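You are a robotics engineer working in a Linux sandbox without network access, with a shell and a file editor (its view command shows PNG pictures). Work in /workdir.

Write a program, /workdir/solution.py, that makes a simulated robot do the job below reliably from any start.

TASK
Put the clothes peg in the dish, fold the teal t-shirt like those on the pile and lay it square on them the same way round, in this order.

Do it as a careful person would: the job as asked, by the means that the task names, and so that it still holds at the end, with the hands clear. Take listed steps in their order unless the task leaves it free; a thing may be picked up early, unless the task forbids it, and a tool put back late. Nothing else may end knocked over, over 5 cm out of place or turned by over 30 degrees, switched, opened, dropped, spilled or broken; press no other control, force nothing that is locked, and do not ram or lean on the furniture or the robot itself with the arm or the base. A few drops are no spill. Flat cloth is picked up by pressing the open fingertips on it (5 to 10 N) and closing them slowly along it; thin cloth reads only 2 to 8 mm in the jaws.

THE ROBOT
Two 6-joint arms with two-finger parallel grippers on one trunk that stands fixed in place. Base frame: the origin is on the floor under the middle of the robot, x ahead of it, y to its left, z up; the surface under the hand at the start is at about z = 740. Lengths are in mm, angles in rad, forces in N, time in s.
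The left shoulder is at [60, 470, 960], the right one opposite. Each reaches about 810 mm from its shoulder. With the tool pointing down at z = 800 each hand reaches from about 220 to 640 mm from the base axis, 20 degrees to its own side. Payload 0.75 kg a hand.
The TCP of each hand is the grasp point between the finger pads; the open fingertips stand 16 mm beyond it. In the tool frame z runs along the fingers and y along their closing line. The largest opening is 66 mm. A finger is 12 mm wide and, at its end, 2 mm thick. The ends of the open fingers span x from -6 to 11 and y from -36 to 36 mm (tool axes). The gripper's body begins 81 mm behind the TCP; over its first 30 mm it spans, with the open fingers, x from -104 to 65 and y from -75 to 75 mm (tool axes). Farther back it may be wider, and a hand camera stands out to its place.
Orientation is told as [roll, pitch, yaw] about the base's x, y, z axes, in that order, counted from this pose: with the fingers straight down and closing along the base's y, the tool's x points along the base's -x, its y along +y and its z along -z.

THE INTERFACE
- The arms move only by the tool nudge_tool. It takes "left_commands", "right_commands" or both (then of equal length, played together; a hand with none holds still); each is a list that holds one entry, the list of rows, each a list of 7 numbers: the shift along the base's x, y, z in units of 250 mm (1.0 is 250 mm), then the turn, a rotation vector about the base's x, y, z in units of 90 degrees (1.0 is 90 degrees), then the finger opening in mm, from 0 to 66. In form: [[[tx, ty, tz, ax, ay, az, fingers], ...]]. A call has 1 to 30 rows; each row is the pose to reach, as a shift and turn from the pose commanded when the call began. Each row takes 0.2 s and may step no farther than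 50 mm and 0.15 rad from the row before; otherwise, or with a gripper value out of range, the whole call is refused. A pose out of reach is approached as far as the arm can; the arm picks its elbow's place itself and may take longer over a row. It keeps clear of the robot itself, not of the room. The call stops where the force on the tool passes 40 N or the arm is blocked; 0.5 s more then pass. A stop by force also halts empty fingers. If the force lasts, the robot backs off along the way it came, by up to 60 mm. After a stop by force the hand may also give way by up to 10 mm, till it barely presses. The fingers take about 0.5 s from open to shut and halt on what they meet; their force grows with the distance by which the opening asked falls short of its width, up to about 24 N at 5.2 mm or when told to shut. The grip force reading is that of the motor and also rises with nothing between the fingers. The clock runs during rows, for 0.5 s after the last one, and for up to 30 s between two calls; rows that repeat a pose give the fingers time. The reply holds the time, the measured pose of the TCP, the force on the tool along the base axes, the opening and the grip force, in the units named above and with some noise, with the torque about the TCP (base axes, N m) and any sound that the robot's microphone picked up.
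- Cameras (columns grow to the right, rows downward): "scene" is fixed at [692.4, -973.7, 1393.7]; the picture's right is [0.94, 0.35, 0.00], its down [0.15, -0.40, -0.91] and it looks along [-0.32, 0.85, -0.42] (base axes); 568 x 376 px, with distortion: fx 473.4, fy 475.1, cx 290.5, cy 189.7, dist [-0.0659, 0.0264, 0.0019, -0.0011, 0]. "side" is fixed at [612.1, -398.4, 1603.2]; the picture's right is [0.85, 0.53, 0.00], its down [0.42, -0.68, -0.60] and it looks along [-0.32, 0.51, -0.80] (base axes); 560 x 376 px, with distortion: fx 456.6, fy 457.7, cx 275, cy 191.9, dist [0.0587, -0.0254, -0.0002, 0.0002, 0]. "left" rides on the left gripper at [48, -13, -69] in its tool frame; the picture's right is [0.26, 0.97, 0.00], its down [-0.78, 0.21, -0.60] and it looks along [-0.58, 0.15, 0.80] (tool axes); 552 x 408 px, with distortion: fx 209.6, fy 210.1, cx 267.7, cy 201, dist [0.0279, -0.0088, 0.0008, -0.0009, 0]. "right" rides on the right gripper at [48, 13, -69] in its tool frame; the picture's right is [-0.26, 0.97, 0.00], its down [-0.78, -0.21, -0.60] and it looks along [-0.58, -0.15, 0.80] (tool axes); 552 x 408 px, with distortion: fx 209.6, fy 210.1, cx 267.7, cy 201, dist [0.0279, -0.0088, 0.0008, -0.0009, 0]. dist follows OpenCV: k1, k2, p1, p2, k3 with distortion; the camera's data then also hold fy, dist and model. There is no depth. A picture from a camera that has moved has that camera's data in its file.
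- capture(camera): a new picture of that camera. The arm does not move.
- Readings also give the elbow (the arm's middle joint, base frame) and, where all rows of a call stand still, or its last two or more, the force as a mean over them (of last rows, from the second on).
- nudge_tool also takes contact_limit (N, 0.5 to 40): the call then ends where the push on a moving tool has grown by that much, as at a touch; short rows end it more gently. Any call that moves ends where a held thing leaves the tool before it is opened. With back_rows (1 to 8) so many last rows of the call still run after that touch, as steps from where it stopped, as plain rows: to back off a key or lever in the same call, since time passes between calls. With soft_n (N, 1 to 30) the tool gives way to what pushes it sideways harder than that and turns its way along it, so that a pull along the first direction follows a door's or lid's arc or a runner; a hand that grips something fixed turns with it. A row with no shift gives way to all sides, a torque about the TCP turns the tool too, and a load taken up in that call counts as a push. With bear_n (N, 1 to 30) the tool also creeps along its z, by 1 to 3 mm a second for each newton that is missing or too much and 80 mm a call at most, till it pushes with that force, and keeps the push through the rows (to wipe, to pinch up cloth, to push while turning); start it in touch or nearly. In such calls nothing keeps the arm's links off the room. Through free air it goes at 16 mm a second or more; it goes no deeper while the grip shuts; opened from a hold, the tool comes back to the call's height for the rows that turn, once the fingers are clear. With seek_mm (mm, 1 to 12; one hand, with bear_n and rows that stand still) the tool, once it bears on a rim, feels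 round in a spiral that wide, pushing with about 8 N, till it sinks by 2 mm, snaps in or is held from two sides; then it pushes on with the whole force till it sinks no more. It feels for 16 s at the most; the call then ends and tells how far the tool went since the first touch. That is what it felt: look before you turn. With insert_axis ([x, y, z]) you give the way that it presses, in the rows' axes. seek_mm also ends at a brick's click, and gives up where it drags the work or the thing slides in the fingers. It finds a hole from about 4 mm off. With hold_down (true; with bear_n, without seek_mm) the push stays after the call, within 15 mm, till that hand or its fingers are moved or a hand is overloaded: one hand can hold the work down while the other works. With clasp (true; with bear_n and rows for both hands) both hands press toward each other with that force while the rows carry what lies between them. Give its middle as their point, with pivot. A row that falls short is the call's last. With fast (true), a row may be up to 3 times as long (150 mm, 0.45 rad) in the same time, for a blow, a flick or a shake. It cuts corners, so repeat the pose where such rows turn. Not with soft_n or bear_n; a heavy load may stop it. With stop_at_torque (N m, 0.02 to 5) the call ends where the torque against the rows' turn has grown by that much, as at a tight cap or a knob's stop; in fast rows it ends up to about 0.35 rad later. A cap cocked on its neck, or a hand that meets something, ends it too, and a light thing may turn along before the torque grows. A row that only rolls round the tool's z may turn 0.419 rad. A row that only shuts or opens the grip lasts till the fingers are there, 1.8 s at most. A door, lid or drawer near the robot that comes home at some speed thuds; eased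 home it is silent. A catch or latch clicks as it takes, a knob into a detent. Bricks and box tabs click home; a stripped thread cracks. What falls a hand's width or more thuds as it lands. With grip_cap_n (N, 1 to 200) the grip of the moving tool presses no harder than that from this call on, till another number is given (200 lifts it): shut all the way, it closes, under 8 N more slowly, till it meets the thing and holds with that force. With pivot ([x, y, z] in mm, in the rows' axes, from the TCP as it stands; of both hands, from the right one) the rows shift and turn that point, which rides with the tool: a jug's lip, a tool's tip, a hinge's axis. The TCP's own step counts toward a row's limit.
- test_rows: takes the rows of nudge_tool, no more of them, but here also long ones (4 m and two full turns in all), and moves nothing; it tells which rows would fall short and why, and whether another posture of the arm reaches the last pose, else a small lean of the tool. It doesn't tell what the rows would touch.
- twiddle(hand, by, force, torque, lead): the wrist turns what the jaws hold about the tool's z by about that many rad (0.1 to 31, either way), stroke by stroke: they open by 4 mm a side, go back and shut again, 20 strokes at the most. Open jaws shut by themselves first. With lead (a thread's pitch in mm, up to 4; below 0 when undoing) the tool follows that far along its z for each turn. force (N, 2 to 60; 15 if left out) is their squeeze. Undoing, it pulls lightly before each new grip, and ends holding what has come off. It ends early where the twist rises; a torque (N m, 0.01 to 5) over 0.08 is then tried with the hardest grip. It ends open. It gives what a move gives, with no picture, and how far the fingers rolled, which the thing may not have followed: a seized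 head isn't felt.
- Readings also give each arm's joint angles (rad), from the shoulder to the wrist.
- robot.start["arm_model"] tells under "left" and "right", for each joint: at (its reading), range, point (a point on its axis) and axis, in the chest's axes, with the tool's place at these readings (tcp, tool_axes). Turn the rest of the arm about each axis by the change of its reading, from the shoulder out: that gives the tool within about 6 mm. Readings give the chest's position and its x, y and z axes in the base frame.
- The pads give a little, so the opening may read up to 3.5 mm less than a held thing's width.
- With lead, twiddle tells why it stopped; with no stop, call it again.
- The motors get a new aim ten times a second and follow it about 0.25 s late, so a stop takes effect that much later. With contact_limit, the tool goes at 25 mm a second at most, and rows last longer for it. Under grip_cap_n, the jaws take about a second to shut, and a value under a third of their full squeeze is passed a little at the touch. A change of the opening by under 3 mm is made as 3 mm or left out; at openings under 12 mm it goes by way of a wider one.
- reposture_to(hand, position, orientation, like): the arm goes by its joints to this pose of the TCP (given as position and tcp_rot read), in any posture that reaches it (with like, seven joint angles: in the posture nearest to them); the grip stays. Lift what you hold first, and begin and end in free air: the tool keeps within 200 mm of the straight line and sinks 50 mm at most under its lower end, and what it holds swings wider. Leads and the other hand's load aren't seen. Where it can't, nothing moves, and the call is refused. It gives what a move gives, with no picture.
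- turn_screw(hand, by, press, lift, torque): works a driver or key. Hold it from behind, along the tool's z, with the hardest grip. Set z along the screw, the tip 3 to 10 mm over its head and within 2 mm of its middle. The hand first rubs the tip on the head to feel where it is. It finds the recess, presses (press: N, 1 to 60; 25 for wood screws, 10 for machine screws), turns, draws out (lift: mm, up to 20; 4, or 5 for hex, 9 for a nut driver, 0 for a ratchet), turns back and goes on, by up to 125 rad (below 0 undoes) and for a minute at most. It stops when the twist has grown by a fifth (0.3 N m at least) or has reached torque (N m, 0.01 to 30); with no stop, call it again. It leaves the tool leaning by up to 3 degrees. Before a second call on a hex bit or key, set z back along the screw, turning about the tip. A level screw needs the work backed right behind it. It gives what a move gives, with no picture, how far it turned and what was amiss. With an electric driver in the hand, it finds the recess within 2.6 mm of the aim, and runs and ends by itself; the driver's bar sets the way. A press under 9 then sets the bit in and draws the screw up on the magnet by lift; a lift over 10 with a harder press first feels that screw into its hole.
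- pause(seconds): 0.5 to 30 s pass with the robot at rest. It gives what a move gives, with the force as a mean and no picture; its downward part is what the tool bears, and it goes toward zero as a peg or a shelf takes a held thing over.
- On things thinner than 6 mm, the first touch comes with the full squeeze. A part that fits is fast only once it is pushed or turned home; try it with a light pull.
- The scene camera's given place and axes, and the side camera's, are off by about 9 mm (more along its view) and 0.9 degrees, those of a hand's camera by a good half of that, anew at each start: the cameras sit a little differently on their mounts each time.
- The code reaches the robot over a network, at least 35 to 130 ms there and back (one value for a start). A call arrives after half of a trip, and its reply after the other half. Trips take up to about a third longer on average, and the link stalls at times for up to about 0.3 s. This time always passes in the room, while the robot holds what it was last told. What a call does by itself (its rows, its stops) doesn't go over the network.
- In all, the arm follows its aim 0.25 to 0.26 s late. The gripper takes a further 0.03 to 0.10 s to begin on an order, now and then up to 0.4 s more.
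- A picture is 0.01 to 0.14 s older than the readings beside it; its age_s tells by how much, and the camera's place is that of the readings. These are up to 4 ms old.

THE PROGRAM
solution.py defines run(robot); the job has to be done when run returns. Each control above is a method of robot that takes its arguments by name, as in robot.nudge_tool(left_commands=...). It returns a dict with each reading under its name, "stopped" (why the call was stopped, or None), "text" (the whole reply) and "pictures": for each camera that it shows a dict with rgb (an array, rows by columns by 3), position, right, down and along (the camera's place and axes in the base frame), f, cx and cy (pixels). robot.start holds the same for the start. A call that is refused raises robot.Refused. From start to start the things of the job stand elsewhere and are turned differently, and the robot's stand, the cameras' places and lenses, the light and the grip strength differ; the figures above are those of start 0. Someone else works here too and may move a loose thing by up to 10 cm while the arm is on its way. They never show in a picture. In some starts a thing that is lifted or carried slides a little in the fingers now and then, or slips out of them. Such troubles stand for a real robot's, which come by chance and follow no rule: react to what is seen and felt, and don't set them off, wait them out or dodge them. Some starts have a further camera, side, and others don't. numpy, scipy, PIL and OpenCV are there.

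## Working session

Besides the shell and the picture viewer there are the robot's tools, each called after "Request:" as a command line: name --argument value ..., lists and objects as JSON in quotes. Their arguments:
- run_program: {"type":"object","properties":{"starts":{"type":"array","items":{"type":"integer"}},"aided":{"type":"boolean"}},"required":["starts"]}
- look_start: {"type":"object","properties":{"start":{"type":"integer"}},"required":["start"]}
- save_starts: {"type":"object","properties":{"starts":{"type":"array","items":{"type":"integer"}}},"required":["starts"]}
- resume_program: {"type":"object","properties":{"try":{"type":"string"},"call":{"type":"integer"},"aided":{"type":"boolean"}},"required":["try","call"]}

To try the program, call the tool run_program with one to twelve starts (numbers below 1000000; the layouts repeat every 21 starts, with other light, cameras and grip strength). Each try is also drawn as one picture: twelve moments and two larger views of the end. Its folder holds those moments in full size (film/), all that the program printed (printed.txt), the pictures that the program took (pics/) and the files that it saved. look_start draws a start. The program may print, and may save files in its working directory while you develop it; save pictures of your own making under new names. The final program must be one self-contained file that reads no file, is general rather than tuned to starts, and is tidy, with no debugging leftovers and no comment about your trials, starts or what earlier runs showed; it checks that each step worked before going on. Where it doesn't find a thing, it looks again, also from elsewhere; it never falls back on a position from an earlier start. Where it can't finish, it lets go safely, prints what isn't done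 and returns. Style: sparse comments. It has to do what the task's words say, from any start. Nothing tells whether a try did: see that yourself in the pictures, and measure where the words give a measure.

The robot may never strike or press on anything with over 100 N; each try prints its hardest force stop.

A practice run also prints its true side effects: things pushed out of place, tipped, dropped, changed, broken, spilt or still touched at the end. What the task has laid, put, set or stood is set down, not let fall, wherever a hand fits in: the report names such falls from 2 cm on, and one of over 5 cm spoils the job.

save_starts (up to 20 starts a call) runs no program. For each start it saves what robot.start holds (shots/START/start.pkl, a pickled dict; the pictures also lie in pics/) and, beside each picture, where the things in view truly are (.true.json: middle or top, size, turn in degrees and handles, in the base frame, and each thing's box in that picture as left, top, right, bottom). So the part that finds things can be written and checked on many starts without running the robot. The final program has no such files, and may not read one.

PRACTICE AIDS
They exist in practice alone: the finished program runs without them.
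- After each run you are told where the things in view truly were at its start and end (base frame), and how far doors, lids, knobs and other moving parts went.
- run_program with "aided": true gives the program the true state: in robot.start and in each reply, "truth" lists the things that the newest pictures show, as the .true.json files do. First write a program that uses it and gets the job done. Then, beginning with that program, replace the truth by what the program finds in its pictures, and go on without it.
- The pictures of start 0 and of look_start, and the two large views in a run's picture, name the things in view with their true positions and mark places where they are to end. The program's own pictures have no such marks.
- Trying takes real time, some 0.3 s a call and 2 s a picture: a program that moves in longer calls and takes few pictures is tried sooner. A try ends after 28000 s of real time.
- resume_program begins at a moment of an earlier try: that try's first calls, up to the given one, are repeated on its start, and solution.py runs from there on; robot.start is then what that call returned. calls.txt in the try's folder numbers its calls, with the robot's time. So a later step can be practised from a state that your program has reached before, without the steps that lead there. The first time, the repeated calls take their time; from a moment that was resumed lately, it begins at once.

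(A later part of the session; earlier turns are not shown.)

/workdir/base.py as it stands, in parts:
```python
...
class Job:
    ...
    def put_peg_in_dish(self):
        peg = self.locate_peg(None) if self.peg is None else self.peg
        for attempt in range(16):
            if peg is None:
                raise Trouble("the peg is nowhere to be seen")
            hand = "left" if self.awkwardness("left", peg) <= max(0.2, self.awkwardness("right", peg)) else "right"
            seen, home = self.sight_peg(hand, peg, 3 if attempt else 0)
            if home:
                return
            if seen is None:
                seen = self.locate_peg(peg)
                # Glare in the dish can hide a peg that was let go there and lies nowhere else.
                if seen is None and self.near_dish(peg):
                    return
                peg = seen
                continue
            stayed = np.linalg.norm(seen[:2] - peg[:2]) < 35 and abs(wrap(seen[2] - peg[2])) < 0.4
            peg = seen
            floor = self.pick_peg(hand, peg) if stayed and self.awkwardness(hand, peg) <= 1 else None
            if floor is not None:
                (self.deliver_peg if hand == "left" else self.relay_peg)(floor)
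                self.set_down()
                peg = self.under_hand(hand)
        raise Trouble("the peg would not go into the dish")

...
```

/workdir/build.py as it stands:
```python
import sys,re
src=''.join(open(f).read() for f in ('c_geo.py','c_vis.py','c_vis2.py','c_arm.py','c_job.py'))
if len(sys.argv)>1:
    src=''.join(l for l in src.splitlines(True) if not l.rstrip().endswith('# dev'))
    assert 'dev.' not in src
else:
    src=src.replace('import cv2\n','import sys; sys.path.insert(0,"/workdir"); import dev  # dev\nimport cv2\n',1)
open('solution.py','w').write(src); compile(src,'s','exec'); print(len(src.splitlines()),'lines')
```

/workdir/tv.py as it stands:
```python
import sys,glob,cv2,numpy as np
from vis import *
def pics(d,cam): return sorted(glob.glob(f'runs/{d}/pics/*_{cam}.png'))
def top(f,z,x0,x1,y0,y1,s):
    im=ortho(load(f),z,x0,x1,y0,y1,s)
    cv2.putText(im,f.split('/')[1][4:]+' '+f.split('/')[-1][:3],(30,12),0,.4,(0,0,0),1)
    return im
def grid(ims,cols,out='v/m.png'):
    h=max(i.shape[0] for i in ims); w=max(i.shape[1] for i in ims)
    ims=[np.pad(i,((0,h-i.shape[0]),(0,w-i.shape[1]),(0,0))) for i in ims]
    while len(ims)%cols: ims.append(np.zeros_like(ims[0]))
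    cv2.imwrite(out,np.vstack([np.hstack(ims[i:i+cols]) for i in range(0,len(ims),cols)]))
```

Request:
run_program --starts '[230,210,212,214,216,217,218,220,221,222]'

```text
start 230: the program ran to its end; ended at 185 s after 164 calls; force stops 0; side effects: none; picture: runs/038_start230/film.png
truly, at the start (base frame, mm): clothes peg middle [230.0, -182.0, 748.0], turned 89.0 degrees; class dish top [545.0, 460.0, 745.0], turned -90.0 degrees; teal t-shirt middle [468.0, 90.0, 742.0], its own corners (two of the hem, then the upper outer ends) [[237.0, 256.0, 742.0], [237.0, -77.0, 742.0], [583.0, -163.0, 743.0], [583.0, 342.0, 743.0]], the middle of its top edge [671.0, 90.0, 742.0], 100% lying open; folded teal t-shirt middle [359.0, 443.0, 771.0], turned -92.0 degrees; folded teal t-shirt middle [357.0, 444.0, 750.0], turned -95.0 degrees; dish middle [545.0, 460.0, 755.0], turned -90.0 degrees; napkin middle [440.0, -330.0, 755.0], its own corners [[436.0, -238.0, 741.0], [396.0, -324.0, 741.0], [434.0, -487.0, 741.0], [569.0, -301.0, 741.0]], 31% lying open; flavour card middle [255.0, -410.0, 773.0], turned -90.0 degrees
truly, at the end (base frame, mm): clothes peg middle [230.0, -182.0, 748.0], turned 89.0 degrees; class dish top [545.0, 460.0, 745.0], turned -90.0 degrees; teal t-shirt middle [468.0, 90.0, 742.0], its own corners (two of the hem, then the upper outer ends) [[237.0, 256.0, 742.0], [237.0, -77.0, 742.0], [583.0, -163.0, 743.0], [583.0, 342.0, 743.0]], the middle of its top edge [671.0, 90.0, 742.0], 100% lying open; folded teal t-shirt middle [359.0, 443.0, 771.0], turned -92.0 degrees; flavour card middle [255.0, -410.0, 773.0], turned -90.0 degrees; napkin middle [440.0, -330.0, 755.0], its own corners [[436.0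, -238.0, 741.0], [396.0, -324.0, 741.0], [434.0, -487.0, 741.0], [569.0, -301.0, 741.0]], 31% lying open; folded teal t-shirt middle [357.0, 444.0, 750.0], turned -95.0 degrees; iced petit four middle [277.0, -530.0, 764.0], turned -96.0 degrees; dish middle [545.0, 460.0, 755.0], turned -90.0 degrees; iced petit four middle [277.0, -607.0, 763.0], turned -92.0 degrees; sample plate middle [277.0, -645.0, 743.0], turned -90.0 degrees; iced petit four middle [277.0, -684.0, 763.0], turned -86.0 degrees
Not done: putting the peg in the dish, folding the shirt, laying it on the pile (the peg would not go into the dish).

start 210: the program ran to its end; ended at 214 s after 123 calls; force stops 0; side effects: none; picture: runs/038_start210/film.png
truly, at the start (base frame, mm): clothes peg middle [393.0, -178.0, 748.0], turned 162.0 degrees; class dish top [545.0, 460.0, 745.0], turned -90.0 degrees; teal t-shirt middle [468.0, 90.0, 742.0], its own corners (two of the hem, then the upper outer ends) [[237.0, 257.0, 742.0], [237.0, -76.0, 742.0], [583.0, -162.0, 743.0], [583.0, 342.0, 743.0]], the middle of its top edge [671.0, 90.0, 742.0], 100% lying open; folded teal t-shirt middle [361.0, 442.0, 771.0], turned -84.0 degrees; folded teal t-shirt middle [361.0, 448.0, 750.0], turned -87.0 degrees; dish middle [545.0, 460.0, 755.0], turned -90.0 degrees; napkin middle [440.0, -330.0, 755.0], its own corners [[436.0, -238.0, 741.0], [396.0, -324.0, 741.0], [435.0, -487.0, 741.0], [569.0, -301.0, 741.0]], 31% lying open
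truly, at the end (base frame, mm): clothes peg middle [532.0, 463.0, 753.0], turned 90.0 degrees; class dish top [541.0, 461.0, 745.0], turned -87.0 degrees; teal t-shirt middle [330.0, 436.0, 796.0], its own corners (two of the hem, then the upper outer ends) [[409.0, 475.0, 789.0], [422.0, 399.0, 789.0], [388.0, 460.0, 790.0], [398.0, 390.0, 804.0]], the middle of its top edge [449.0, 442.0, 783.0], 27% lying open; flavour card middle [255.0, -410.0, 773.0], turned -90.0 degrees; napkin middle [440.0, -330.0, 755.0], its own corners [[436.0, -238.0, 741.0], [396.0, -324.0, 741.0], [435.0, -487.0, 741.0], [569.0, -301.0, 741.0]], 31% lying open; iced petit four middle [277.0, -530.0, 764.0], turned -96.0 degrees; folded teal t-shirt middle [348.0, 438.0, 771.0], turned -84.0 degrees; folded teal t-shirt middle [352.0, 437.0, 750.0], turned -85.0 degrees; iced petit four middle [277.0, -607.0, 763.0], turned -92.0 degrees; dish middle [541.0, 461.0, 755.0], turned -87.0 degrees; door lever middle [39.0, 672.0, 1021.0], turned to -0.0 degrees (shut 0.0, open 40.0); sample plate middle [277.0, -645.0, 743.0], turned -90.0 degrees; iced petit four middle [277.0, -684.0, 763.0], turned -86.0 degrees
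truly, parts that move: door lever turns from 0 (shut) to 40 (open) degrees: -0 at the start, -0 to -0 on the way, -0 at the end

start 212: the program ran to its end; ended at 280 s after 158 calls; force stops 0; side effects: none; picture: runs/038_start212/film.png
truly, at the start (base frame, mm): clothes peg middle [289.0, -187.0, 748.0], turned 62.0 degrees; class dish top [545.0, 560.0, 745.0], turned -90.0 degrees; teal t-shirt middle [468.0, 190.0, 742.0], its own corners (two of the hem, then the upper outer ends) [[237.0, 356.0, 742.0], [237.0, 23.0, 742.0], [583.0, -63.0, 743.0], [583.0, 442.0, 743.0]], the middle of its top edge [671.0, 190.0, 742.0], 100% lying open; folded teal t-shirt middle [354.0, 548.0, 771.0], turned -87.0 degrees; napkin middle [440.0, -230.0, 755.0], its own corners [[436.0, -138.0, 741.0], [396.0, -224.0, 741.0], [434.0, -387.0, 741.0], [569.0, -201.0, 741.0]], 31% lying open; folded teal t-shirt middle [354.0, 553.0, 750.0], turned -90.0 degrees; flavour card middle [255.0, -310.0, 773.0], turned -90.0 degrees; dish middle [545.0, 560.0, 755.0], turned -90.0 degrees
truly, at the end (base frame, mm): clothes peg middle [552.0, 559.0, 753.0], turned 89.0 degrees; class dish top [550.0, 560.0, 745.0], turned -89.0 degrees; teal t-shirt middle [347.0, 541.0, 794.0], its own corners (two of the hem, then the upper outer ends) [[431.0, 595.0, 792.0], [430.0, 538.0, 788.0], [424.0, 557.0, 790.0], [404.0, 504.0, 803.0]], the middle of its top edge [457.0, 561.0, 784.0], 28% lying open; flavour card middle [255.0, -310.0, 773.0], turned -90.0 degrees; iced petit four middle [277.0, -430.0, 764.0], turned -96.0 degrees; napkin middle [440.0, -230.0, 755.0], its own corners [[436.0, -138.0, 741.0], [396.0, -224.0, 741.0], [434.0, -387.0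, 741.0], [569.0, -201.0, 741.0]], 31% lying open; iced petit four middle [277.0, -507.0, 763.0], turned -92.0 degrees; folded teal t-shirt middle [366.0, 538.0, 771.0], turned -86.0 degrees; sample plate middle [277.0, -545.0, 743.0], turned -90.0 degrees; iced petit four middle [277.0, -584.0, 763.0], turned -86.0 degrees; folded teal t-shirt middle [370.0, 536.0, 750.0], turned -86.0 degrees; dish middle [550.0, 560.0, 755.0], turned -89.0 degrees; door lever middle [39.0, 772.0, 1021.0], turned to -0.0 degrees (shut 0.0, open 40.0); iced petit four middle [277.0, -661.0, 763.0], turned -87.0 degrees
truly, parts that move: door lever turns from 0 (shut) to 40 (open) degrees: -0 at the start, -0 to -0 on the way, -0 at the end

start 214: the program ran to its end; ended at 233 s after 138 calls; force stops 0; side effects: none; picture: runs/038_start214/film.png
truly, at the start (base frame, mm): clothes peg middle [334.0, -112.0, 748.0], turned 7.0 degrees; class dish top [545.0, 460.0, 745.0], turned -90.0 degrees; teal t-shirt middle [468.0, 90.0, 742.0], its own corners (two of the hem, then the upper outer ends) [[237.0, 256.0, 742.0], [237.0, -77.0, 742.0], [583.0, -163.0, 743.0], [583.0, 342.0, 743.0]], the middle of its top edge [671.0, 90.0, 742.0], 100% lying open; folded teal t-shirt middle [363.0, 433.0, 771.0], turned -86.0 degrees; folded teal t-shirt middle [364.0, 439.0, 750.0], turned -88.0 degrees; dish middle [545.0, 460.0, 755.0], turned -90.0 degrees
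truly, at the end (base frame, mm): clothes peg middle [544.0, 458.0, 753.0], turned -91.0 degrees; class dish top [546.0, 460.0, 745.0], turned -90.0 degrees; teal t-shirt middle [359.0, 425.0, 795.0], its own corners (two of the hem, then the upper outer ends) [[447.0, 481.0, 786.0], [437.0, 397.0, 786.0], [405.0, 446.0, 789.0], [414.0, 371.0, 804.0]], the middle of its top edge [481.0, 413.0, 783.0], 29% lying open; flavour card middle [255.0, -410.0, 773.0], turned -90.0 degrees; napkin middle [440.0, -330.0, 755.0], its own corners [[436.0, -238.0, 741.0], [396.0, -324.0, 741.0], [434.0, -487.0, 741.0], [569.0, -301.0, 741.0]], 31% lying open; iced petit four middle [277.0, -530.0, 764.0], turned -96.0 degrees; folded teal t-shirt middle [373.0, 431.0, 771.0], turned -91.0 degrees; folded teal t-shirt middle [371.0, 424.0, 750.0], turned -92.0 degrees; iced petit four middle [277.0, -607.0, 763.0], turned -92.0 degrees; dish middle [546.0, 460.0, 755.0], turned -90.0 degrees; sample plate middle [277.0, -645.0, 743.0], turned -90.0 degrees; door lever middle [39.0, 672.0, 1021.0], turned to -0.0 degrees (shut 0.0, open 40.0); iced petit four middle [277.0, -684.0, 763.0], turned -86.0 degrees
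truly, parts that move: door lever turns from 0 (shut) to 40 (open) degrees: -0 at the start, -0 to -0 on the way, -0 at the end

start 216: the program ran to its end; ended at 272 s after 158 calls; force stops 0; side effects: none; picture: runs/038_start216/film.png
truly, at the start (base frame, mm): clothes peg middle [315.0, -189.0, 748.0], turned -23.0 degrees; class dish top [545.0, 460.0, 745.0], turned -90.0 degrees; teal t-shirt middle [468.0, 90.0, 742.0], its own corners (two of the hem, then the upper outer ends) [[237.0, 256.0, 742.0], [237.0, -77.0, 742.0], [583.0, -163.0, 743.0], [583.0, 342.0, 743.0]], the middle of its top edge [671.0, 90.0, 742.0], 100% lying open; folded teal t-shirt middle [360.0, 428.0, 771.0], turned -90.0 degrees; napkin middle [440.0, -330.0, 755.0], its own corners [[436.0, -238.0, 741.0], [396.0, -324.0, 741.0], [434.0, -487.0, 741.0], [569.0, -301.0, 741.0]], 31% lying open; folded teal t-shirt middle [359.0, 430.0, 750.0], turned -93.0 degrees; flavour card middle [255.0, -410.0, 773.0], turned -90.0 degrees; dish middle [545.0, 460.0, 755.0], turned -90.0 degrees
truly, at the end (base frame, mm): clothes peg middle [547.0, 453.0, 753.0], turned -90.0 degrees; class dish top [546.0, 460.0, 745.0], turned -90.0 degrees; teal t-shirt middle [455.0, 23.0, 747.0], its own corners (two of the hem, then the upper outer ends) [[222.0, 17.0, 742.0], [237.0, -21.0, 742.0], [560.0, 98.0, 741.0], [581.0, -22.0, 746.0]], the middle of its top edge [643.0, 69.0, 742.0], 50% lying open; flavour card middle [255.0, -410.0, 773.0], turned -90.0 degrees; napkin middle [440.0, -330.0, 755.0], its own corners [[436.0, -238.0, 741.0], [396.0, -324.0, 741.0], [434.0, -487.0, 741.0], [569.0, -301.0, 741.0]], 31% lying open; folded teal t-shirt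 middle [344.0, 439.0, 771.0], turned -83.0 degrees; iced petit four middle [277.0, -530.0, 764.0], turned -96.0 degrees; folded teal t-shirt middle [355.0, 438.0, 750.0], turned -85.0 degrees; dish middle [546.0, 460.0, 755.0], turned -90.0 degrees; iced petit four middle [277.0, -607.0, 763.0], turned -92.0 degrees; sample plate middle [277.0, -645.0, 743.0], turned -90.0 degrees; door lever middle [39.0, 672.0, 1021.0], turned to -0.0 degrees (shut 0.0, open 40.0); iced petit four middle [277.0, -684.0, 763.0], turned -86.0 degrees
truly, parts that move: door lever turns from 0 (shut) to 40 (open) degrees: -0 at the start, -0 to -0 on the way, -0 at the end
Not done: laying it on the pile (the strip's edges are not to be seen).

start 217: the program ran to its end; ended at 206 s after 116 calls; force stops 0; side effects: none; picture: runs/038_start217/film.png
truly, at the start (base frame, mm): clothes peg middle [335.0, -157.0, 748.0], turned 113.0 degrees; class dish top [545.0, 460.0, 745.0], turned -90.0 degrees; teal t-shirt middle [468.0, 90.0, 742.0], its own corners (two of the hem, then the upper outer ends) [[237.0, 257.0, 742.0], [237.0, -76.0, 742.0], [583.0, -162.0, 743.0], [583.0, 342.0, 743.0]], the middle of its top edge [671.0, 90.0, 742.0], 100% lying open; folded teal t-shirt middle [365.0, 445.0, 771.0], turned -86.0 degrees; folded teal t-shirt middle [366.0, 450.0, 750.0], turned -89.0 degrees; dish middle [545.0, 460.0, 755.0], turned -90.0 degrees; napkin middle [440.0, -330.0, 755.0], its own corners [[436.0, -238.0, 741.0], [396.0, -324.0, 741.0], [435.0, -487.0, 741.0], [569.0, -301.0, 741.0]], 31% lying open; flavour card middle [255.0, -410.0, 773.0], turned -90.0 degrees
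truly, at the end (base frame, mm): clothes peg middle [551.0, 466.0, 753.0], turned 88.0 degrees; class dish top [550.0, 459.0, 745.0], turned -90.0 degrees; teal t-shirt middle [349.0, 460.0, 796.0], its own corners (two of the hem, then the upper outer ends) [[440.0, 482.0, 788.0], [428.0, 418.0, 785.0], [411.0, 458.0, 787.0], [396.0, 407.0, 799.0]], the middle of its top edge [467.0, 455.0, 783.0], 28% lying open; flavour card middle [255.0, -410.0, 773.0], turned -90.0 degrees; napkin middle [440.0, -330.0, 755.0], its own corners [[436.0, -238.0, 741.0], [396.0, -324.0, 741.0], [435.0, -487.0, 741.0], [569.0, -301.0, 741.0]], 31% lying open; iced petit four middle [277.0, -530.0, 764.0], turned -96.0 degrees; folded teal t-shirt middle [365.0, 454.0, 771.0], turned -92.0 degrees; folded teal t-shirt middle [366.0, 447.0, 750.0], turned -92.0 degrees; iced petit four middle [277.0, -607.0, 763.0], turned -92.0 degrees; dish middle [550.0, 459.0, 755.0], turned -90.0 degrees; sample plate middle [277.0, -645.0, 743.0], turned -90.0 degrees; door lever middle [39.0, 672.0, 1021.0], turned to -0.0 degrees (shut 0.0, open 40.0); iced petit four middle [277.0, -684.0, 763.0], turned -86.0 degrees
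truly, parts that move: door lever turns from 0 (shut) to 40 (open) degrees: -0 at the start, -0 to -0 on the way, -0 at the end

start 218: the program ran to its end; ended at 227 s after 128 calls; force stops 0; side effects: none; picture: runs/038_start218/film.png
truly, at the start (base frame, mm): clothes peg middle [282.0, -152.0, 748.0], turned 2.0 degrees; class dish top [545.0, 460.0, 745.0], turned -90.0 degrees; teal t-shirt middle [468.0, 90.0, 742.0], its own corners (two of the hem, then the upper outer ends) [[237.0, 256.0, 742.0], [237.0, -77.0, 742.0], [583.0, -163.0, 743.0], [583.0, 342.0, 743.0]], the middle of its top edge [671.0, 90.0, 742.0], 100% lying open; folded teal t-shirt middle [357.0, 453.0, 771.0], turned -93.0 degrees; folded teal t-shirt middle [355.0, 453.0, 750.0], turned -96.0 degrees; dish middle [545.0, 460.0, 755.0], turned -90.0 degrees; napkin middle [440.0, -330.0, 755.0], its own corners [[436.0, -238.0, 741.0], [396.0, -324.0, 741.0], [434.0, -487.0, 741.0], [569.0, -301.0, 741.0]], 31% lying open
truly, at the end (base frame, mm): clothes peg middle [535.0, 463.0, 753.0], turned -84.0 degrees; class dish top [541.0, 460.0, 745.0], turned -87.0 degrees; teal t-shirt middle [335.0, 461.0, 797.0], its own corners (two of the hem, then the upper outer ends) [[404.0, 496.0, 790.0], [395.0, 453.0, 789.0], [389.0, 487.0, 787.0], [392.0, 411.0, 799.0]], the middle of its top edge [458.0, 450.0, 783.0], 29% lying open; flavour card middle [255.0, -410.0, 773.0], turned -90.0 degrees; napkin middle [440.0, -330.0, 755.0], its own corners [[436.0, -238.0, 741.0], [396.0, -324.0, 741.0], [434.0, -487.0, 741.0], [569.0, -301.0, 741.0]], 31% lying open; iced petit four middle [277.0, -530.0, 764.0], turned -96.0 degrees; folded teal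 t-shirt middle [356.0, 453.0, 771.0], turned -89.0 degrees; folded teal t-shirt middle [357.0, 449.0, 750.0], turned -90.0 degrees; iced petit four middle [277.0, -607.0, 763.0], turned -92.0 degrees; dish middle [541.0, 460.0, 755.0], turned -87.0 degrees; sample plate middle [277.0, -645.0, 743.0], turned -90.0 degrees; door lever middle [39.0, 672.0, 1021.0], turned to -0.0 degrees (shut 0.0, open 40.0); iced petit four middle [277.0, -684.0, 763.0], turned -86.0 degrees
truly, parts that move: door lever turns from 0 (shut) to 40 (open) degrees: -0 at the start, -0 to -0 on the way, -0 at the end

start 220: the program ran to its end; ended at 281 s after 159 calls; force stops 0; side effects: none; picture: runs/038_start220/film.png
truly, at the start (base frame, mm): clothes peg middle [294.0, -223.0, 748.0], turned -11.0 degrees; class dish top [545.0, 460.0, 745.0], turned -90.0 degrees; teal t-shirt middle [468.0, 90.0, 742.0], its own corners (two of the hem, then the upper outer ends) [[237.0, 257.0, 742.0], [237.0, -76.0, 742.0], [583.0, -162.0, 743.0], [583.0, 342.0, 743.0]], the middle of its top edge [671.0, 90.0, 742.0], 100% lying open; folded teal t-shirt middle [348.0, 486.0, 771.0], turned -89.0 degrees; dish middle [545.0, 460.0, 755.0], turned -90.0 degrees; folded teal t-shirt middle [346.0, 490.0, 750.0], turned -91.0 degrees; napkin middle [440.0, -330.0, 755.0], its own corners [[436.0, -238.0, 741.0], [396.0, -324.0, 741.0], [435.0, -487.0, 741.0], [569.0, -301.0, 741.0]], 31% lying open; flavour card middle [255.0, -410.0, 773.0], turned -90.0 degrees
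truly, at the end (base frame, mm): clothes peg middle [532.0, 451.0, 753.0], turned -88.0 degrees; class dish top [538.0, 461.0, 745.0], turned -86.0 degrees; teal t-shirt middle [301.0, 497.0, 794.0], its own corners (two of the hem, then the upper outer ends) [[366.0, 575.0, 786.0], [370.0, 505.0, 787.0], [362.0, 532.0, 786.0], [374.0, 473.0, 797.0]], the middle of its top edge [422.0, 522.0, 783.0], 31% lying open; flavour card middle [255.0, -410.0, 773.0], turned -90.0 degrees; napkin middle [440.0, -330.0, 755.0], its own corners [[436.0, -238.0, 741.0], [396.0, -324.0, 741.0], [435.0, -487.0, 741.0], [569.0, -301.0, 741.0]], 31% lying open; iced petit four middle [277.0, -530.0, 764.0], turned -96.0 degrees; folded teal t-shirt middle [314.0, 492.0, 771.0], turned -78.0 degrees; folded teal t-shirt middle [330.0, 491.0, 750.0], turned -84.0 degrees; iced petit four middle [277.0, -607.0, 763.0], turned -92.0 degrees; dish middle [538.0, 461.0, 755.0], turned -86.0 degrees; door lever middle [39.0, 672.0, 1021.0], turned to -0.0 degrees (shut 0.0, open 40.0); sample plate middle [277.0, -645.0, 743.0], turned -90.0 degrees; iced petit four middle [277.0, -684.0, 763.0], turned -86.0 degrees
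truly, parts that move: door lever turns from 0 (shut) to 40 (open) degrees: -0 at the start, -0 to -0 on the way, -0 at the end

start 221: the program ran to its end; ended at 257 s after 137 calls; force stops 0; side effects: none; picture: runs/038_start221/film.png
truly, at the start (base frame, mm): clothes peg middle [276.0, -212.0, 748.0], turned -70.0 degrees; class dish top [545.0, 460.0, 745.0], turned -90.0 degrees; teal t-shirt middle [468.0, 90.0, 742.0], its own corners (two of the hem, then the upper outer ends) [[237.0, 256.0, 742.0], [237.0, -77.0, 742.0], [583.0, -163.0, 743.0], [583.0, 342.0, 743.0]], the middle of its top edge [671.0, 90.0, 742.0], 100% lying open; napkin middle [440.0, -330.0, 755.0], its own corners [[436.0, -238.0, 741.0], [396.0, -324.0, 741.0], [434.0, -487.0, 741.0], [569.0, -301.0, 741.0]], 31% lying open; folded teal t-shirt middle [367.0, 454.0, 771.0], turned -88.0 degrees; folded teal t-shirt middle [365.0, 458.0, 750.0], turned -91.0 degrees; flavour card middle [255.0, -410.0, 773.0], turned -90.0 degrees; dish middle [545.0, 460.0, 755.0], turned -90.0 degrees
truly, at the end (base frame, mm): clothes peg middle [535.0, 454.0, 753.0], turned -88.0 degrees; class dish top [542.0, 461.0, 745.0], turned -88.0 degrees; teal t-shirt middle [337.0, 464.0, 798.0], its own corners (two of the hem, then the upper outer ends) [[399.0, 506.0, 786.0], [405.0, 454.0, 789.0], [382.0, 474.0, 785.0], [418.0, 452.0, 800.0]], the middle of its top edge [463.0, 471.0, 790.0], 29% lying open; flavour card middle [255.0, -410.0, 773.0], turned -90.0 degrees; napkin middle [440.0, -330.0, 755.0], its own corners [[436.0, -238.0, 741.0], [396.0, -324.0, 741.0], [434.0, -487.0, 741.0], [569.0, -301.0, 741.0]], 31% lying open; iced petit four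 middle [277.0, -530.0, 764.0], turned -96.0 degrees; folded teal t-shirt middle [354.0, 454.0, 771.0], turned -86.0 degrees; folded teal t-shirt middle [358.0, 451.0, 750.0], turned -86.0 degrees; iced petit four middle [277.0, -607.0, 763.0], turned -92.0 degrees; dish middle [542.0, 461.0, 755.0], turned -88.0 degrees; sample plate middle [277.0, -645.0, 743.0], turned -90.0 degrees; door lever middle [39.0, 672.0, 1021.0], turned to -0.0 degrees (shut 0.0, open 40.0); iced petit four middle [277.0, -684.0, 763.0], turned -86.0 degrees
truly, parts that move: door lever turns from 0 (shut) to 40 (open) degrees: -0 at the start, -0 to -0 on the way, -0 at the end

start 222: the program ran to its end; ended at 215 s after 133 calls; force stops 0; side effects: none; picture: runs/038_start222/film.png
truly, at the start (base frame, mm): clothes peg middle [272.0, -132.0, 748.0], turned -128.0 degrees; class dish top [495.0, 460.0, 745.0], turned -90.0 degrees; teal t-shirt middle [418.0, 90.0, 742.0], its own corners (two of the hem, then the upper outer ends) [[187.0, 256.0, 742.0], [187.0, -77.0, 742.0], [533.0, -163.0, 743.0], [533.0, 342.0, 743.0]], the middle of its top edge [621.0, 90.0, 742.0], 100% lying open; folded teal t-shirt middle [309.0, 424.0, 771.0], turned -89.0 degrees; dish middle [495.0, 460.0, 755.0], turned -90.0 degrees; folded teal t-shirt middle [307.0, 428.0, 750.0], turned -91.0 degrees; napkin middle [390.0, -330.0, 755.0], its own corners [[386.0, -238.0, 741.0], [346.0, -324.0, 741.0], [384.0, -487.0, 741.0], [519.0, -301.0, 741.0]], 31% lying open
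truly, at the end (base frame, mm): clothes peg middle [493.0, 457.0, 753.0], turned -89.0 degrees; class dish top [495.0, 460.0, 745.0], turned -88.0 degrees; teal t-shirt middle [310.0, 425.0, 797.0], its own corners (two of the hem, then the upper outer ends) [[407.0, 471.0, 787.0], [401.0, 390.0, 789.0], [361.0, 419.0, 787.0], [359.0, 391.0, 805.0]], the middle of its top edge [423.0, 443.0, 783.0], 26% lying open; napkin middle [390.0, -330.0, 755.0], its own corners [[386.0, -238.0, 741.0], [346.0, -324.0, 741.0], [384.0, -487.0, 741.0], [519.0, -301.0, 741.0]], 31% lying open; flavour card middle [205.0, -410.0, 773.0], turned -90.0 degrees; iced petit four middle [227.0, -530.0, 764.0], turned -96.0 degrees; folded teal t-shirt middle [337.0, 425.0, 771.0], turned -90.0 degrees; folded teal t-shirt middle [339.0, 420.0, 750.0], turned -89.0 degrees; iced petit four middle [227.0, -607.0, 763.0], turned -92.0 degrees; dish middle [495.0, 460.0, 755.0], turned -88.0 degrees; sample plate middle [227.0, -645.0, 743.0], turned -90.0 degrees; door lever middle [-11.0, 672.0, 1021.0], turned to -0.0 degrees (shut 0.0, open 40.0); iced petit four middle [227.0, -684.0, 763.0], turned -86.0 degrees
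truly, parts that move: door lever turns from 0 (shut) to 40 (open) degrees: -0 at the start, -0 to -0 on the way, -0 at the end
```

```bash
cd /workdir; head -40 runs/038_start230/calls.txt | cut -c1-150; ls runs/038_start230/pics | grep png | head -20 | tr '\n' ' '; echo; ls runs/038_start216/pics | grep png | tr '\n' ' '
```

```text
1 3.1 s nudge_tool
2 6.1 s nudge_tool
3 6.2 s capture
4 8.2 s nudge_tool
5 9.0 s nudge_tool
6 9.8 s nudge_tool
7 10.7 s nudge_tool
8 11.5 s nudge_tool
9 12.4 s nudge_tool
10 14.7 s nudge_tool
11 15.9 s nudge_tool
12 16.8 s nudge_tool
13 17.8 s nudge_tool
14 17.9 s capture
15 19.7 s nudge_tool
16 20.5 s nudge_tool
17 21.3 s nudge_tool
18 22.1 s nudge_tool
19 23.0 s nudge_tool
20 23.8 s nudge_tool
21 26.1 s nudge_tool
22 27.2 s nudge_tool
23 28.2 s nudge_tool
24 28.3 s capture
25 30.1 s nudge_tool
26 30.9 s nudge_tool
27 31.9 s nudge_tool
28 32.7 s nudge_tool
29 33.5 s nudge_tool
30 34.3 s nudge_tool
31 37.3 s nudge_tool
32 38.5 s nudge_tool
33 39.6 s nudge_tool
34 39.7 s capture
35 41.4 s nudge_tool
36 42.2 s nudge_tool
37 43.0 s nudge_tool
38 43.9 s nudge_tool
39 44.7 s nudge_tool
40 45.5 s nudge_tool
000_left.png 000_right.png 000_scene.png 000_side.png 004_left.png 017_left.png 029_left.png 041_left.png 053_left.png 065_left.png 077_left.png 088_left.png 100_left.png 112_left.png 124_left.png 135_left.png 147_left.png 158_left.png 169_left.png 181_left.png 
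000_left.png 000_right.png 000_scene.png 000_side.png 003_right.png 021_left.png 034_left.png 042_left.png 044_left.png 046_left.png 050_left.png 052_left.png 055_right.png 066_right.png 085_left.png 087_left.png 090_left.png 114_left.png 117_left.png 127_left.png 130_left.png 133_right.png 136_left.png 139_left.png 141_right.png 147_left.png 149_left.png 151_left.png 154_right.png 159_left.png 162_left.png 164_left.png 166_right.png 172_left.png 174_left.png 189_left.png 
```

View /workdir/runs/038_start230/film.png

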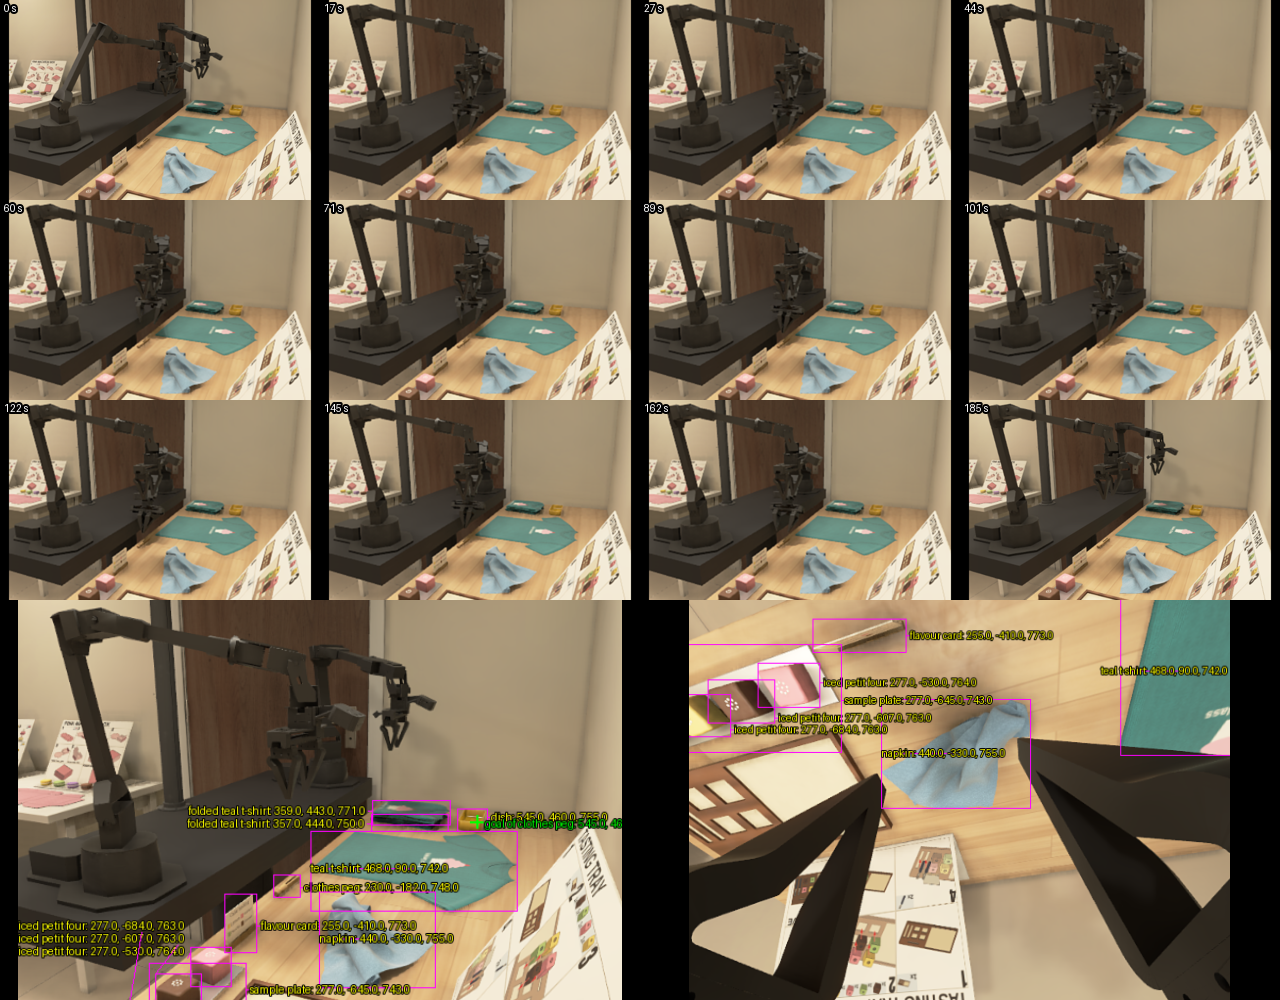

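```bash
cd /workdir && cat exp10.py; python3 build.py >/dev/null; sed 's/for attempt in range(16)/for attempt in range(2)/' base.py > solution.py; cat exp10.py >> solution.py; python3 -c "
import cv2,numpy as np
a=[cv2.imread('runs/038_start230/'+f) for f in ('pics/004_left.png','pics/000_side.png','film/'+sorted(__import__('os').listdir('runs/038_start230/film'))[2])]
print([x.shape for x in a])
a=[cv2.resize(x,(int(x.shape[1]*408/x.shape[0]),408)) for x in a]
cv2.imwrite('v/a.png',np.hstack(a))"
```

```text
def run(robot):
    job = Job(robot)
    if done("survey", job.survey): done("peg", job.put_peg_in_dish)
    dev.note("END", job.dish)
[(408, 552, 3), (376, 560, 3), (400, 640, 3)]
```

Request:
run_program --starts '[230]' --aided true

```text
start 230: the program ran to its end; ended at 29 s after 22 calls; force stops 0; side effects: none; picture: runs/039_start230/film.png
truly, at the start (base frame, mm): clothes peg middle [230.0, -182.0, 748.0], turned 89.0 degrees; class dish top [545.0, 460.0, 745.0], turned -90.0 degrees; teal t-shirt middle [468.0, 90.0, 742.0], its own corners (two of the hem, then the upper outer ends) [[237.0, 256.0, 742.0], [237.0, -77.0, 742.0], [583.0, -163.0, 743.0], [583.0, 342.0, 743.0]], the middle of its top edge [671.0, 90.0, 742.0], 100% lying open; folded teal t-shirt middle [359.0, 443.0, 771.0], turned -92.0 degrees; folded teal t-shirt middle [357.0, 444.0, 750.0], turned -95.0 degrees; dish middle [545.0, 460.0, 755.0], turned -90.0 degrees; napkin middle [440.0, -330.0, 755.0], its own corners [[436.0, -238.0, 741.0], [396.0, -324.0, 741.0], [434.0, -487.0, 741.0], [569.0, -301.0, 741.0]], 31% lying open; flavour card middle [255.0, -410.0, 773.0], turned -90.0 degrees
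truly, at the end (base frame, mm): clothes peg middle [230.0, -182.0, 748.0], turned 89.0 degrees; class dish top [545.0, 460.0, 745.0], turned -90.0 degrees; teal t-shirt middle [468.0, 90.0, 742.0], its own corners (two of the hem, then the upper outer ends) [[237.0, 256.0, 742.0], [237.0, -77.0, 742.0], [583.0, -163.0, 743.0], [583.0, 342.0, 743.0]], the middle of its top edge [671.0, 90.0, 742.0], 100% lying open; flavour card middle [255.0, -410.0, 773.0], turned -90.0 degrees; napkin middle [440.0, -330.0, 755.0], its own corners [[436.0, -238.0, 741.0], [396.0, -324.0, 741.0], [434.0, -487.0, 741.0], [569.0, -301.0, 741.0]], 31% lying open; iced petit four middle [277.0, -530.0, 764.0], turned -96.0 degrees; iced petit four middle [277.0, -607.0, 763.0], turned -92.0 degrees; sample plate middle [277.0, -645.0, 743.0], turned -90.0 degrees; iced petit four middle [277.0, -684.0, 763.0], turned -86.0 degrees
Not done: peg (the peg would not go into the dish).
```

View /workdir/v/a.png

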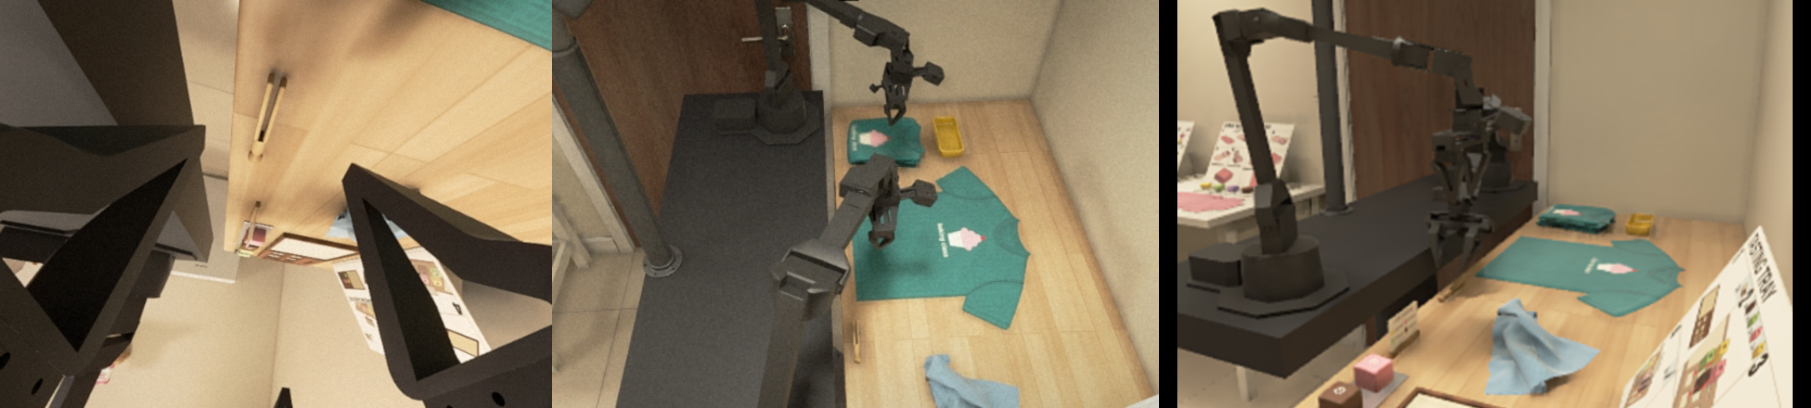

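```bash
cd /workdir && cut -c1-260 runs/039_start230/notes.txt | head -24; grep -rhoE "(left|right) hand (kept|stopped|held)[^|]*" runs/0[23]*/notes.txt | cut -c1-90 | sort | uniq -c | sort -rn | head
```

```text
    look right [-0.29,0.47] [-0.28,-0.10,0.46] [-0.32,1.45,-0.67]
    look left [-2.2,-2.1] [-2.1,-0.08,-2.0] [-6.5,-2.4,-4.0]
    survey [230,90,-0.00] [347,450,-0.00] [532,468,1.60] [227,-188,4.7]
[1] park<sight_peg t=4 |r 330,-326,985 lag=-0,-4,-5 F=5,3,2 gap=66.0
[2] sight_peg<put_peg_in_dish t=6 |l 229,-116,828 lag=-1,-5,7 F=-2,8,2 gap=66.0
    look left [0.93,0.87] [-0.50,0.84,-0.78] [-6.5,-2.4,-4.0]
[3] pic left look<sight_peg
    peg left [227,-188,4.7] [223,-194,4.7] 0.55 [31,20] [[230,-182,748,4.7,0]]
[4] pick_peg<put_peg_in_dish t=9 |l 224,-190,800 lag=0,0,8 F=-3,12,2 gap=52.0 left hand OUT: row 5 (row 5: the arm would meet the robot's body; short by 14.0 mm and 0.0 rad)
[5] press<pick_peg t=10 |l 224,-190,800 lag=0,0,6 F=-2,8,2 gap=52.0 left hand OUT: row 1 (row 1: the arm would meet the robot's body; short by 10.0 mm and 0.0 rad)
[6] press<pick_peg t=10 |l 224,-190,800 lag=0,0,5 F=-3,8,3 gap=52.0 left hand OUT: row 1 (row 1: the arm would meet the robot's body; short by 5.0 mm and 0.0 rad)
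[7] press<pick_peg t=11 |l 224,-190,799 lag=0,0,5 F=-3,7,2 gap=52.0 left hand OUT: row 1 (row 1: the arm would meet the robot's body; short by 5.0 mm and 0.0 rad)
[8] press<pick_peg t=12 |l 224,-190,799 lag=0,0,5 F=-2,7,2 gap=52.0 left hand OUT: row 1 (row 1: the arm would meet the robot's body; short by 6.0 mm and 0.0 rad)
[9] pick_peg<put_peg_in_dish t=13 |l 224,-190,799 lag=0,-0,10 F=1,-1,-1 gap=52.0
[10] pick_peg<put_peg_in_dish t=15 |l 224,-190,799 lag=1,-0,10 F=1,-4,1 gap=4.1
[11] pick_peg<put_peg_in_dish t=17 |l 224,-190,799 lag=0,-0,10 F=1,-4,-0 gap=52.2
[12] rise<sight_peg t=18 |l 223,-185,801 lag=1,-5,29 F=1,-3,-5 gap=52.2
[13] sight_peg<put_peg_in_dish t=19 |l 217,-128,820 lag=2,2,15 F=3,-9,-2 gap=65.6
    look left [0.05,0.26] [-0.17,0.90,-0.50] [-6.5,-2.4,-4.0]
[14] pic left look<sight_peg
    peg left [223,-194,4.7] [223,-196,4.7] 0.81 [29,18] [[230,-182,748,4.7,0]]
[15] pick_peg<put_peg_in_dish t=21 |l 225,-195,804 lag=-0,-0,7 F=-3,14,2 gap=51.7 left hand OUT: row 4 (row 4: the arm would meet the robot's body; short by 17.0 mm and 0.0 rad)
[16] press<pick_peg t=22 |l 225,-195,801 lag=0,-0,7 F=-2,10,2 gap=51.7 left hand OUT: row 1 (row 1: the arm would meet the robot's body; short by 9.0 mm and 0.0 rad)
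[17] press<pick_peg t=23 |l 225,-195,801 lag=-0,0,6 F=-2,7,2 gap=51.7 left hand OUT: row 1 (row 1: the arm would meet the robot's body; short by 6.0 mm and 0.0 rad)
```

```bash
cd /workdir && python3 -c "
import cv2,numpy as np
from tv import grid
A=[]
for f in '085_left 087_left 090_left 127_left 130_left 133_right 136_left 139_left 141_right 147_left 149_left 151_left'.split():
    im=cv2.resize(cv2.imread(f'runs/038_start216/pics/{f}.png'),None,fx=.7,fy=.7,interpolation=cv2.INTER_AREA); cv2.putText(im,f,(5,15),0,.5,(255,255,255),1); A.append(im)
grid(A,4,'v/a.png')"
```

```text
(no output)
```

View /workdir/v/a.png

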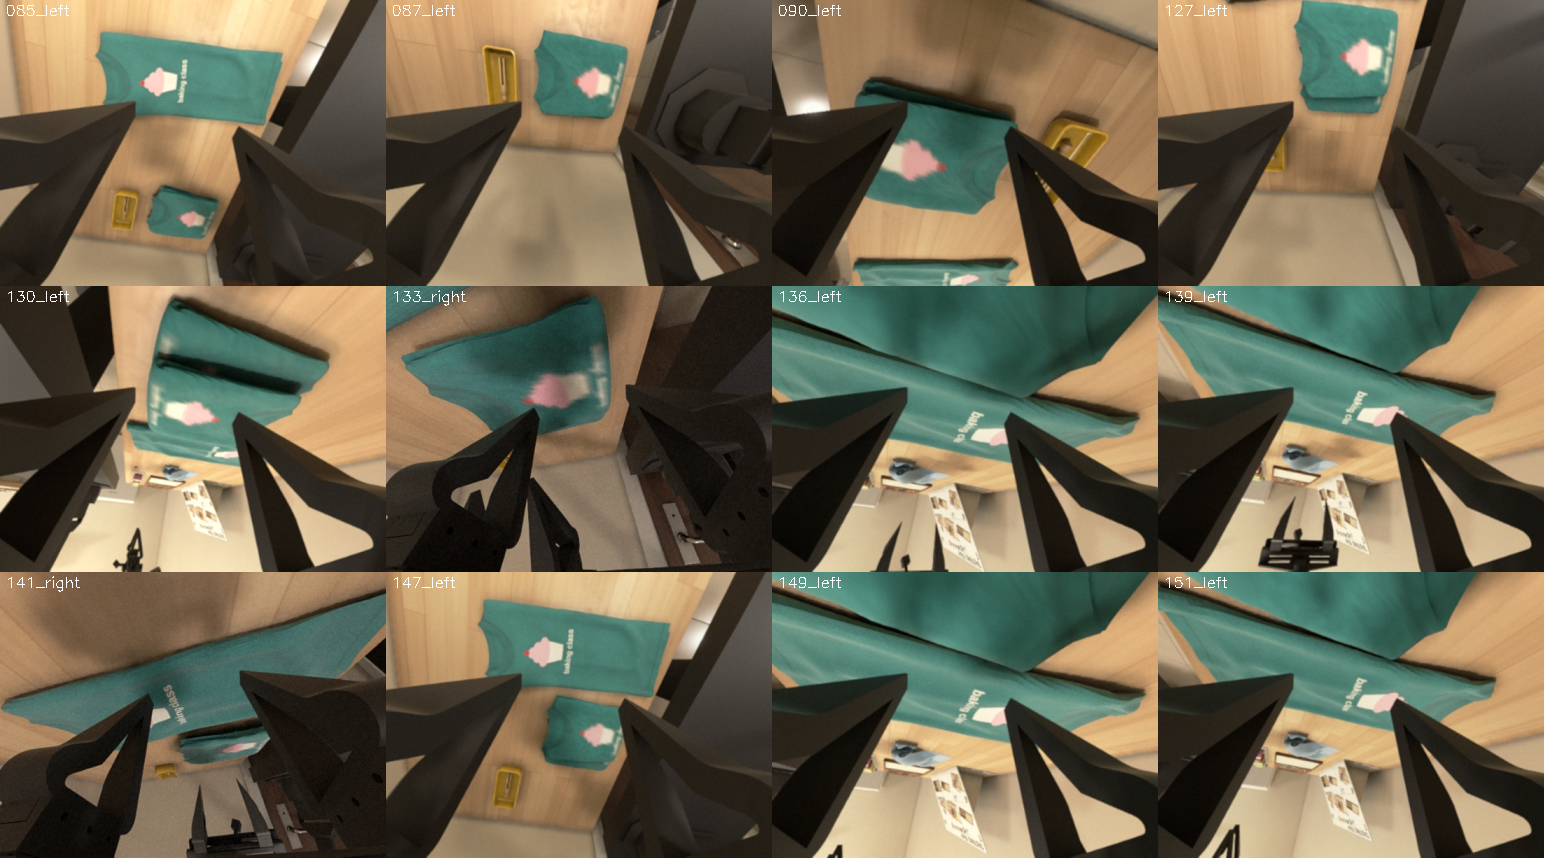

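```bash
cd /workdir && python3 build.py
```

```text
1287 lines
```

Request:
run_program --starts '[216,220]' --aided true

```text
start 216: the program ran to its end; ended at 236 s after 134 calls; force stops 0; side effects: none; picture: runs/040_start216/film.png
truly, at the start (base frame, mm): clothes peg middle [315.0, -189.0, 748.0], turned -23.0 degrees; class dish top [545.0, 460.0, 745.0], turned -90.0 degrees; teal t-shirt middle [468.0, 90.0, 742.0], its own corners (two of the hem, then the upper outer ends) [[237.0, 256.0, 742.0], [237.0, -77.0, 742.0], [583.0, -163.0, 743.0], [583.0, 342.0, 743.0]], the middle of its top edge [671.0, 90.0, 742.0], 100% lying open; folded teal t-shirt middle [360.0, 428.0, 771.0], turned -90.0 degrees; napkin middle [440.0, -330.0, 755.0], its own corners [[436.0, -238.0, 741.0], [396.0, -324.0, 741.0], [434.0, -487.0, 741.0], [569.0, -301.0, 741.0]], 31% lying open; folded teal t-shirt middle [359.0, 430.0, 750.0], turned -93.0 degrees; flavour card middle [255.0, -410.0, 773.0], turned -90.0 degrees; dish middle [545.0, 460.0, 755.0], turned -90.0 degrees
truly, at the end (base frame, mm): clothes peg middle [545.0, 461.0, 753.0], turned -90.0 degrees; class dish top [547.0, 460.0, 745.0], turned -90.0 degrees; teal t-shirt middle [331.0, 434.0, 797.0], its own corners (two of the hem, then the upper outer ends) [[407.0, 463.0, 787.0], [416.0, 416.0, 786.0], [394.0, 447.0, 789.0], [396.0, 387.0, 802.0]], the middle of its top edge [451.0, 445.0, 783.0], 27% lying open; flavour card middle [255.0, -410.0, 773.0], turned -90.0 degrees; napkin middle [440.0, -330.0, 755.0], its own corners [[436.0, -238.0, 741.0], [396.0, -324.0, 741.0], [434.0, -487.0, 741.0], [569.0, -301.0, 741.0]], 31% lying open; iced petit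 four middle [277.0, -530.0, 764.0], turned -96.0 degrees; folded teal t-shirt middle [344.0, 433.0, 771.0], turned -86.0 degrees; folded teal t-shirt middle [348.0, 431.0, 750.0], turned -87.0 degrees; iced petit four middle [277.0, -607.0, 763.0], turned -92.0 degrees; dish middle [547.0, 460.0, 755.0], turned -90.0 degrees; sample plate middle [277.0, -645.0, 743.0], turned -90.0 degrees; door lever middle [39.0, 672.0, 1021.0], turned to -0.0 degrees (shut 0.0, open 40.0); iced petit four middle [277.0, -684.0, 763.0], turned -86.0 degrees
truly, parts that move: door lever turns from 0 (shut) to 40 (open) degrees: -0 at the start, -0 to -0 on the way, -0 at the end

start 220: the program ran to its end; ended at 269 s after 177 calls; force stops 0; side effects: none; picture: runs/040_start220/film.png
truly, at the start (base frame, mm): clothes peg middle [294.0, -223.0, 748.0], turned -11.0 degrees; class dish top [545.0, 460.0, 745.0], turned -90.0 degrees; teal t-shirt middle [468.0, 90.0, 742.0], its own corners (two of the hem, then the upper outer ends) [[237.0, 257.0, 742.0], [237.0, -76.0, 742.0], [583.0, -162.0, 743.0], [583.0, 342.0, 743.0]], the middle of its top edge [671.0, 90.0, 742.0], 100% lying open; folded teal t-shirt middle [348.0, 486.0, 771.0], turned -89.0 degrees; dish middle [545.0, 460.0, 755.0], turned -90.0 degrees; folded teal t-shirt middle [346.0, 490.0, 750.0], turned -91.0 degrees; napkin middle [440.0, -330.0, 755.0], its own corners [[436.0, -238.0, 741.0], [396.0, -324.0, 741.0], [435.0, -487.0, 741.0], [569.0, -301.0, 741.0]], 31% lying open; flavour card middle [255.0, -410.0, 773.0], turned -90.0 degrees
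truly, at the end (base frame, mm): clothes peg middle [530.0, 458.0, 753.0], turned -89.0 degrees; class dish top [537.0, 461.0, 745.0], turned -87.0 degrees; teal t-shirt middle [321.0, 491.0, 794.0], its own corners (two of the hem, then the upper outer ends) [[419.0, 554.0, 788.0], [413.0, 422.0, 786.0], [361.0, 485.0, 786.0], [380.0, 522.0, 795.0]], the middle of its top edge [434.0, 500.0, 783.0], 29% lying open; flavour card middle [255.0, -410.0, 773.0], turned -90.0 degrees; napkin middle [440.0, -330.0, 755.0], its own corners [[436.0, -238.0, 741.0], [396.0, -324.0, 741.0], [435.0, -487.0, 741.0], [569.0, -301.0, 741.0]], 31% lying open; iced petit four middle [277.0, -530.0, 764.0], turned -96.0 degrees; folded teal t-shirt middle [335.0, 491.0, 771.0], turned -90.0 degrees; folded teal t-shirt middle [338.0, 480.0, 750.0], turned -91.0 degrees; iced petit four middle [277.0, -607.0, 763.0], turned -92.0 degrees; door lever middle [39.0, 672.0, 1021.0], turned to -0.0 degrees (shut 0.0, open 40.0); dish middle [537.0, 461.0, 755.0], turned -87.0 degrees; sample plate middle [277.0, -645.0, 743.0], turned -90.0 degrees; iced petit four middle [277.0, -684.0, 763.0], turned -86.0 degrees
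truly, parts that move: door lever turns from 0 (shut) to 40 (open) degrees: -0 at the start, -0 to -0 on the way, -0 at the end
```

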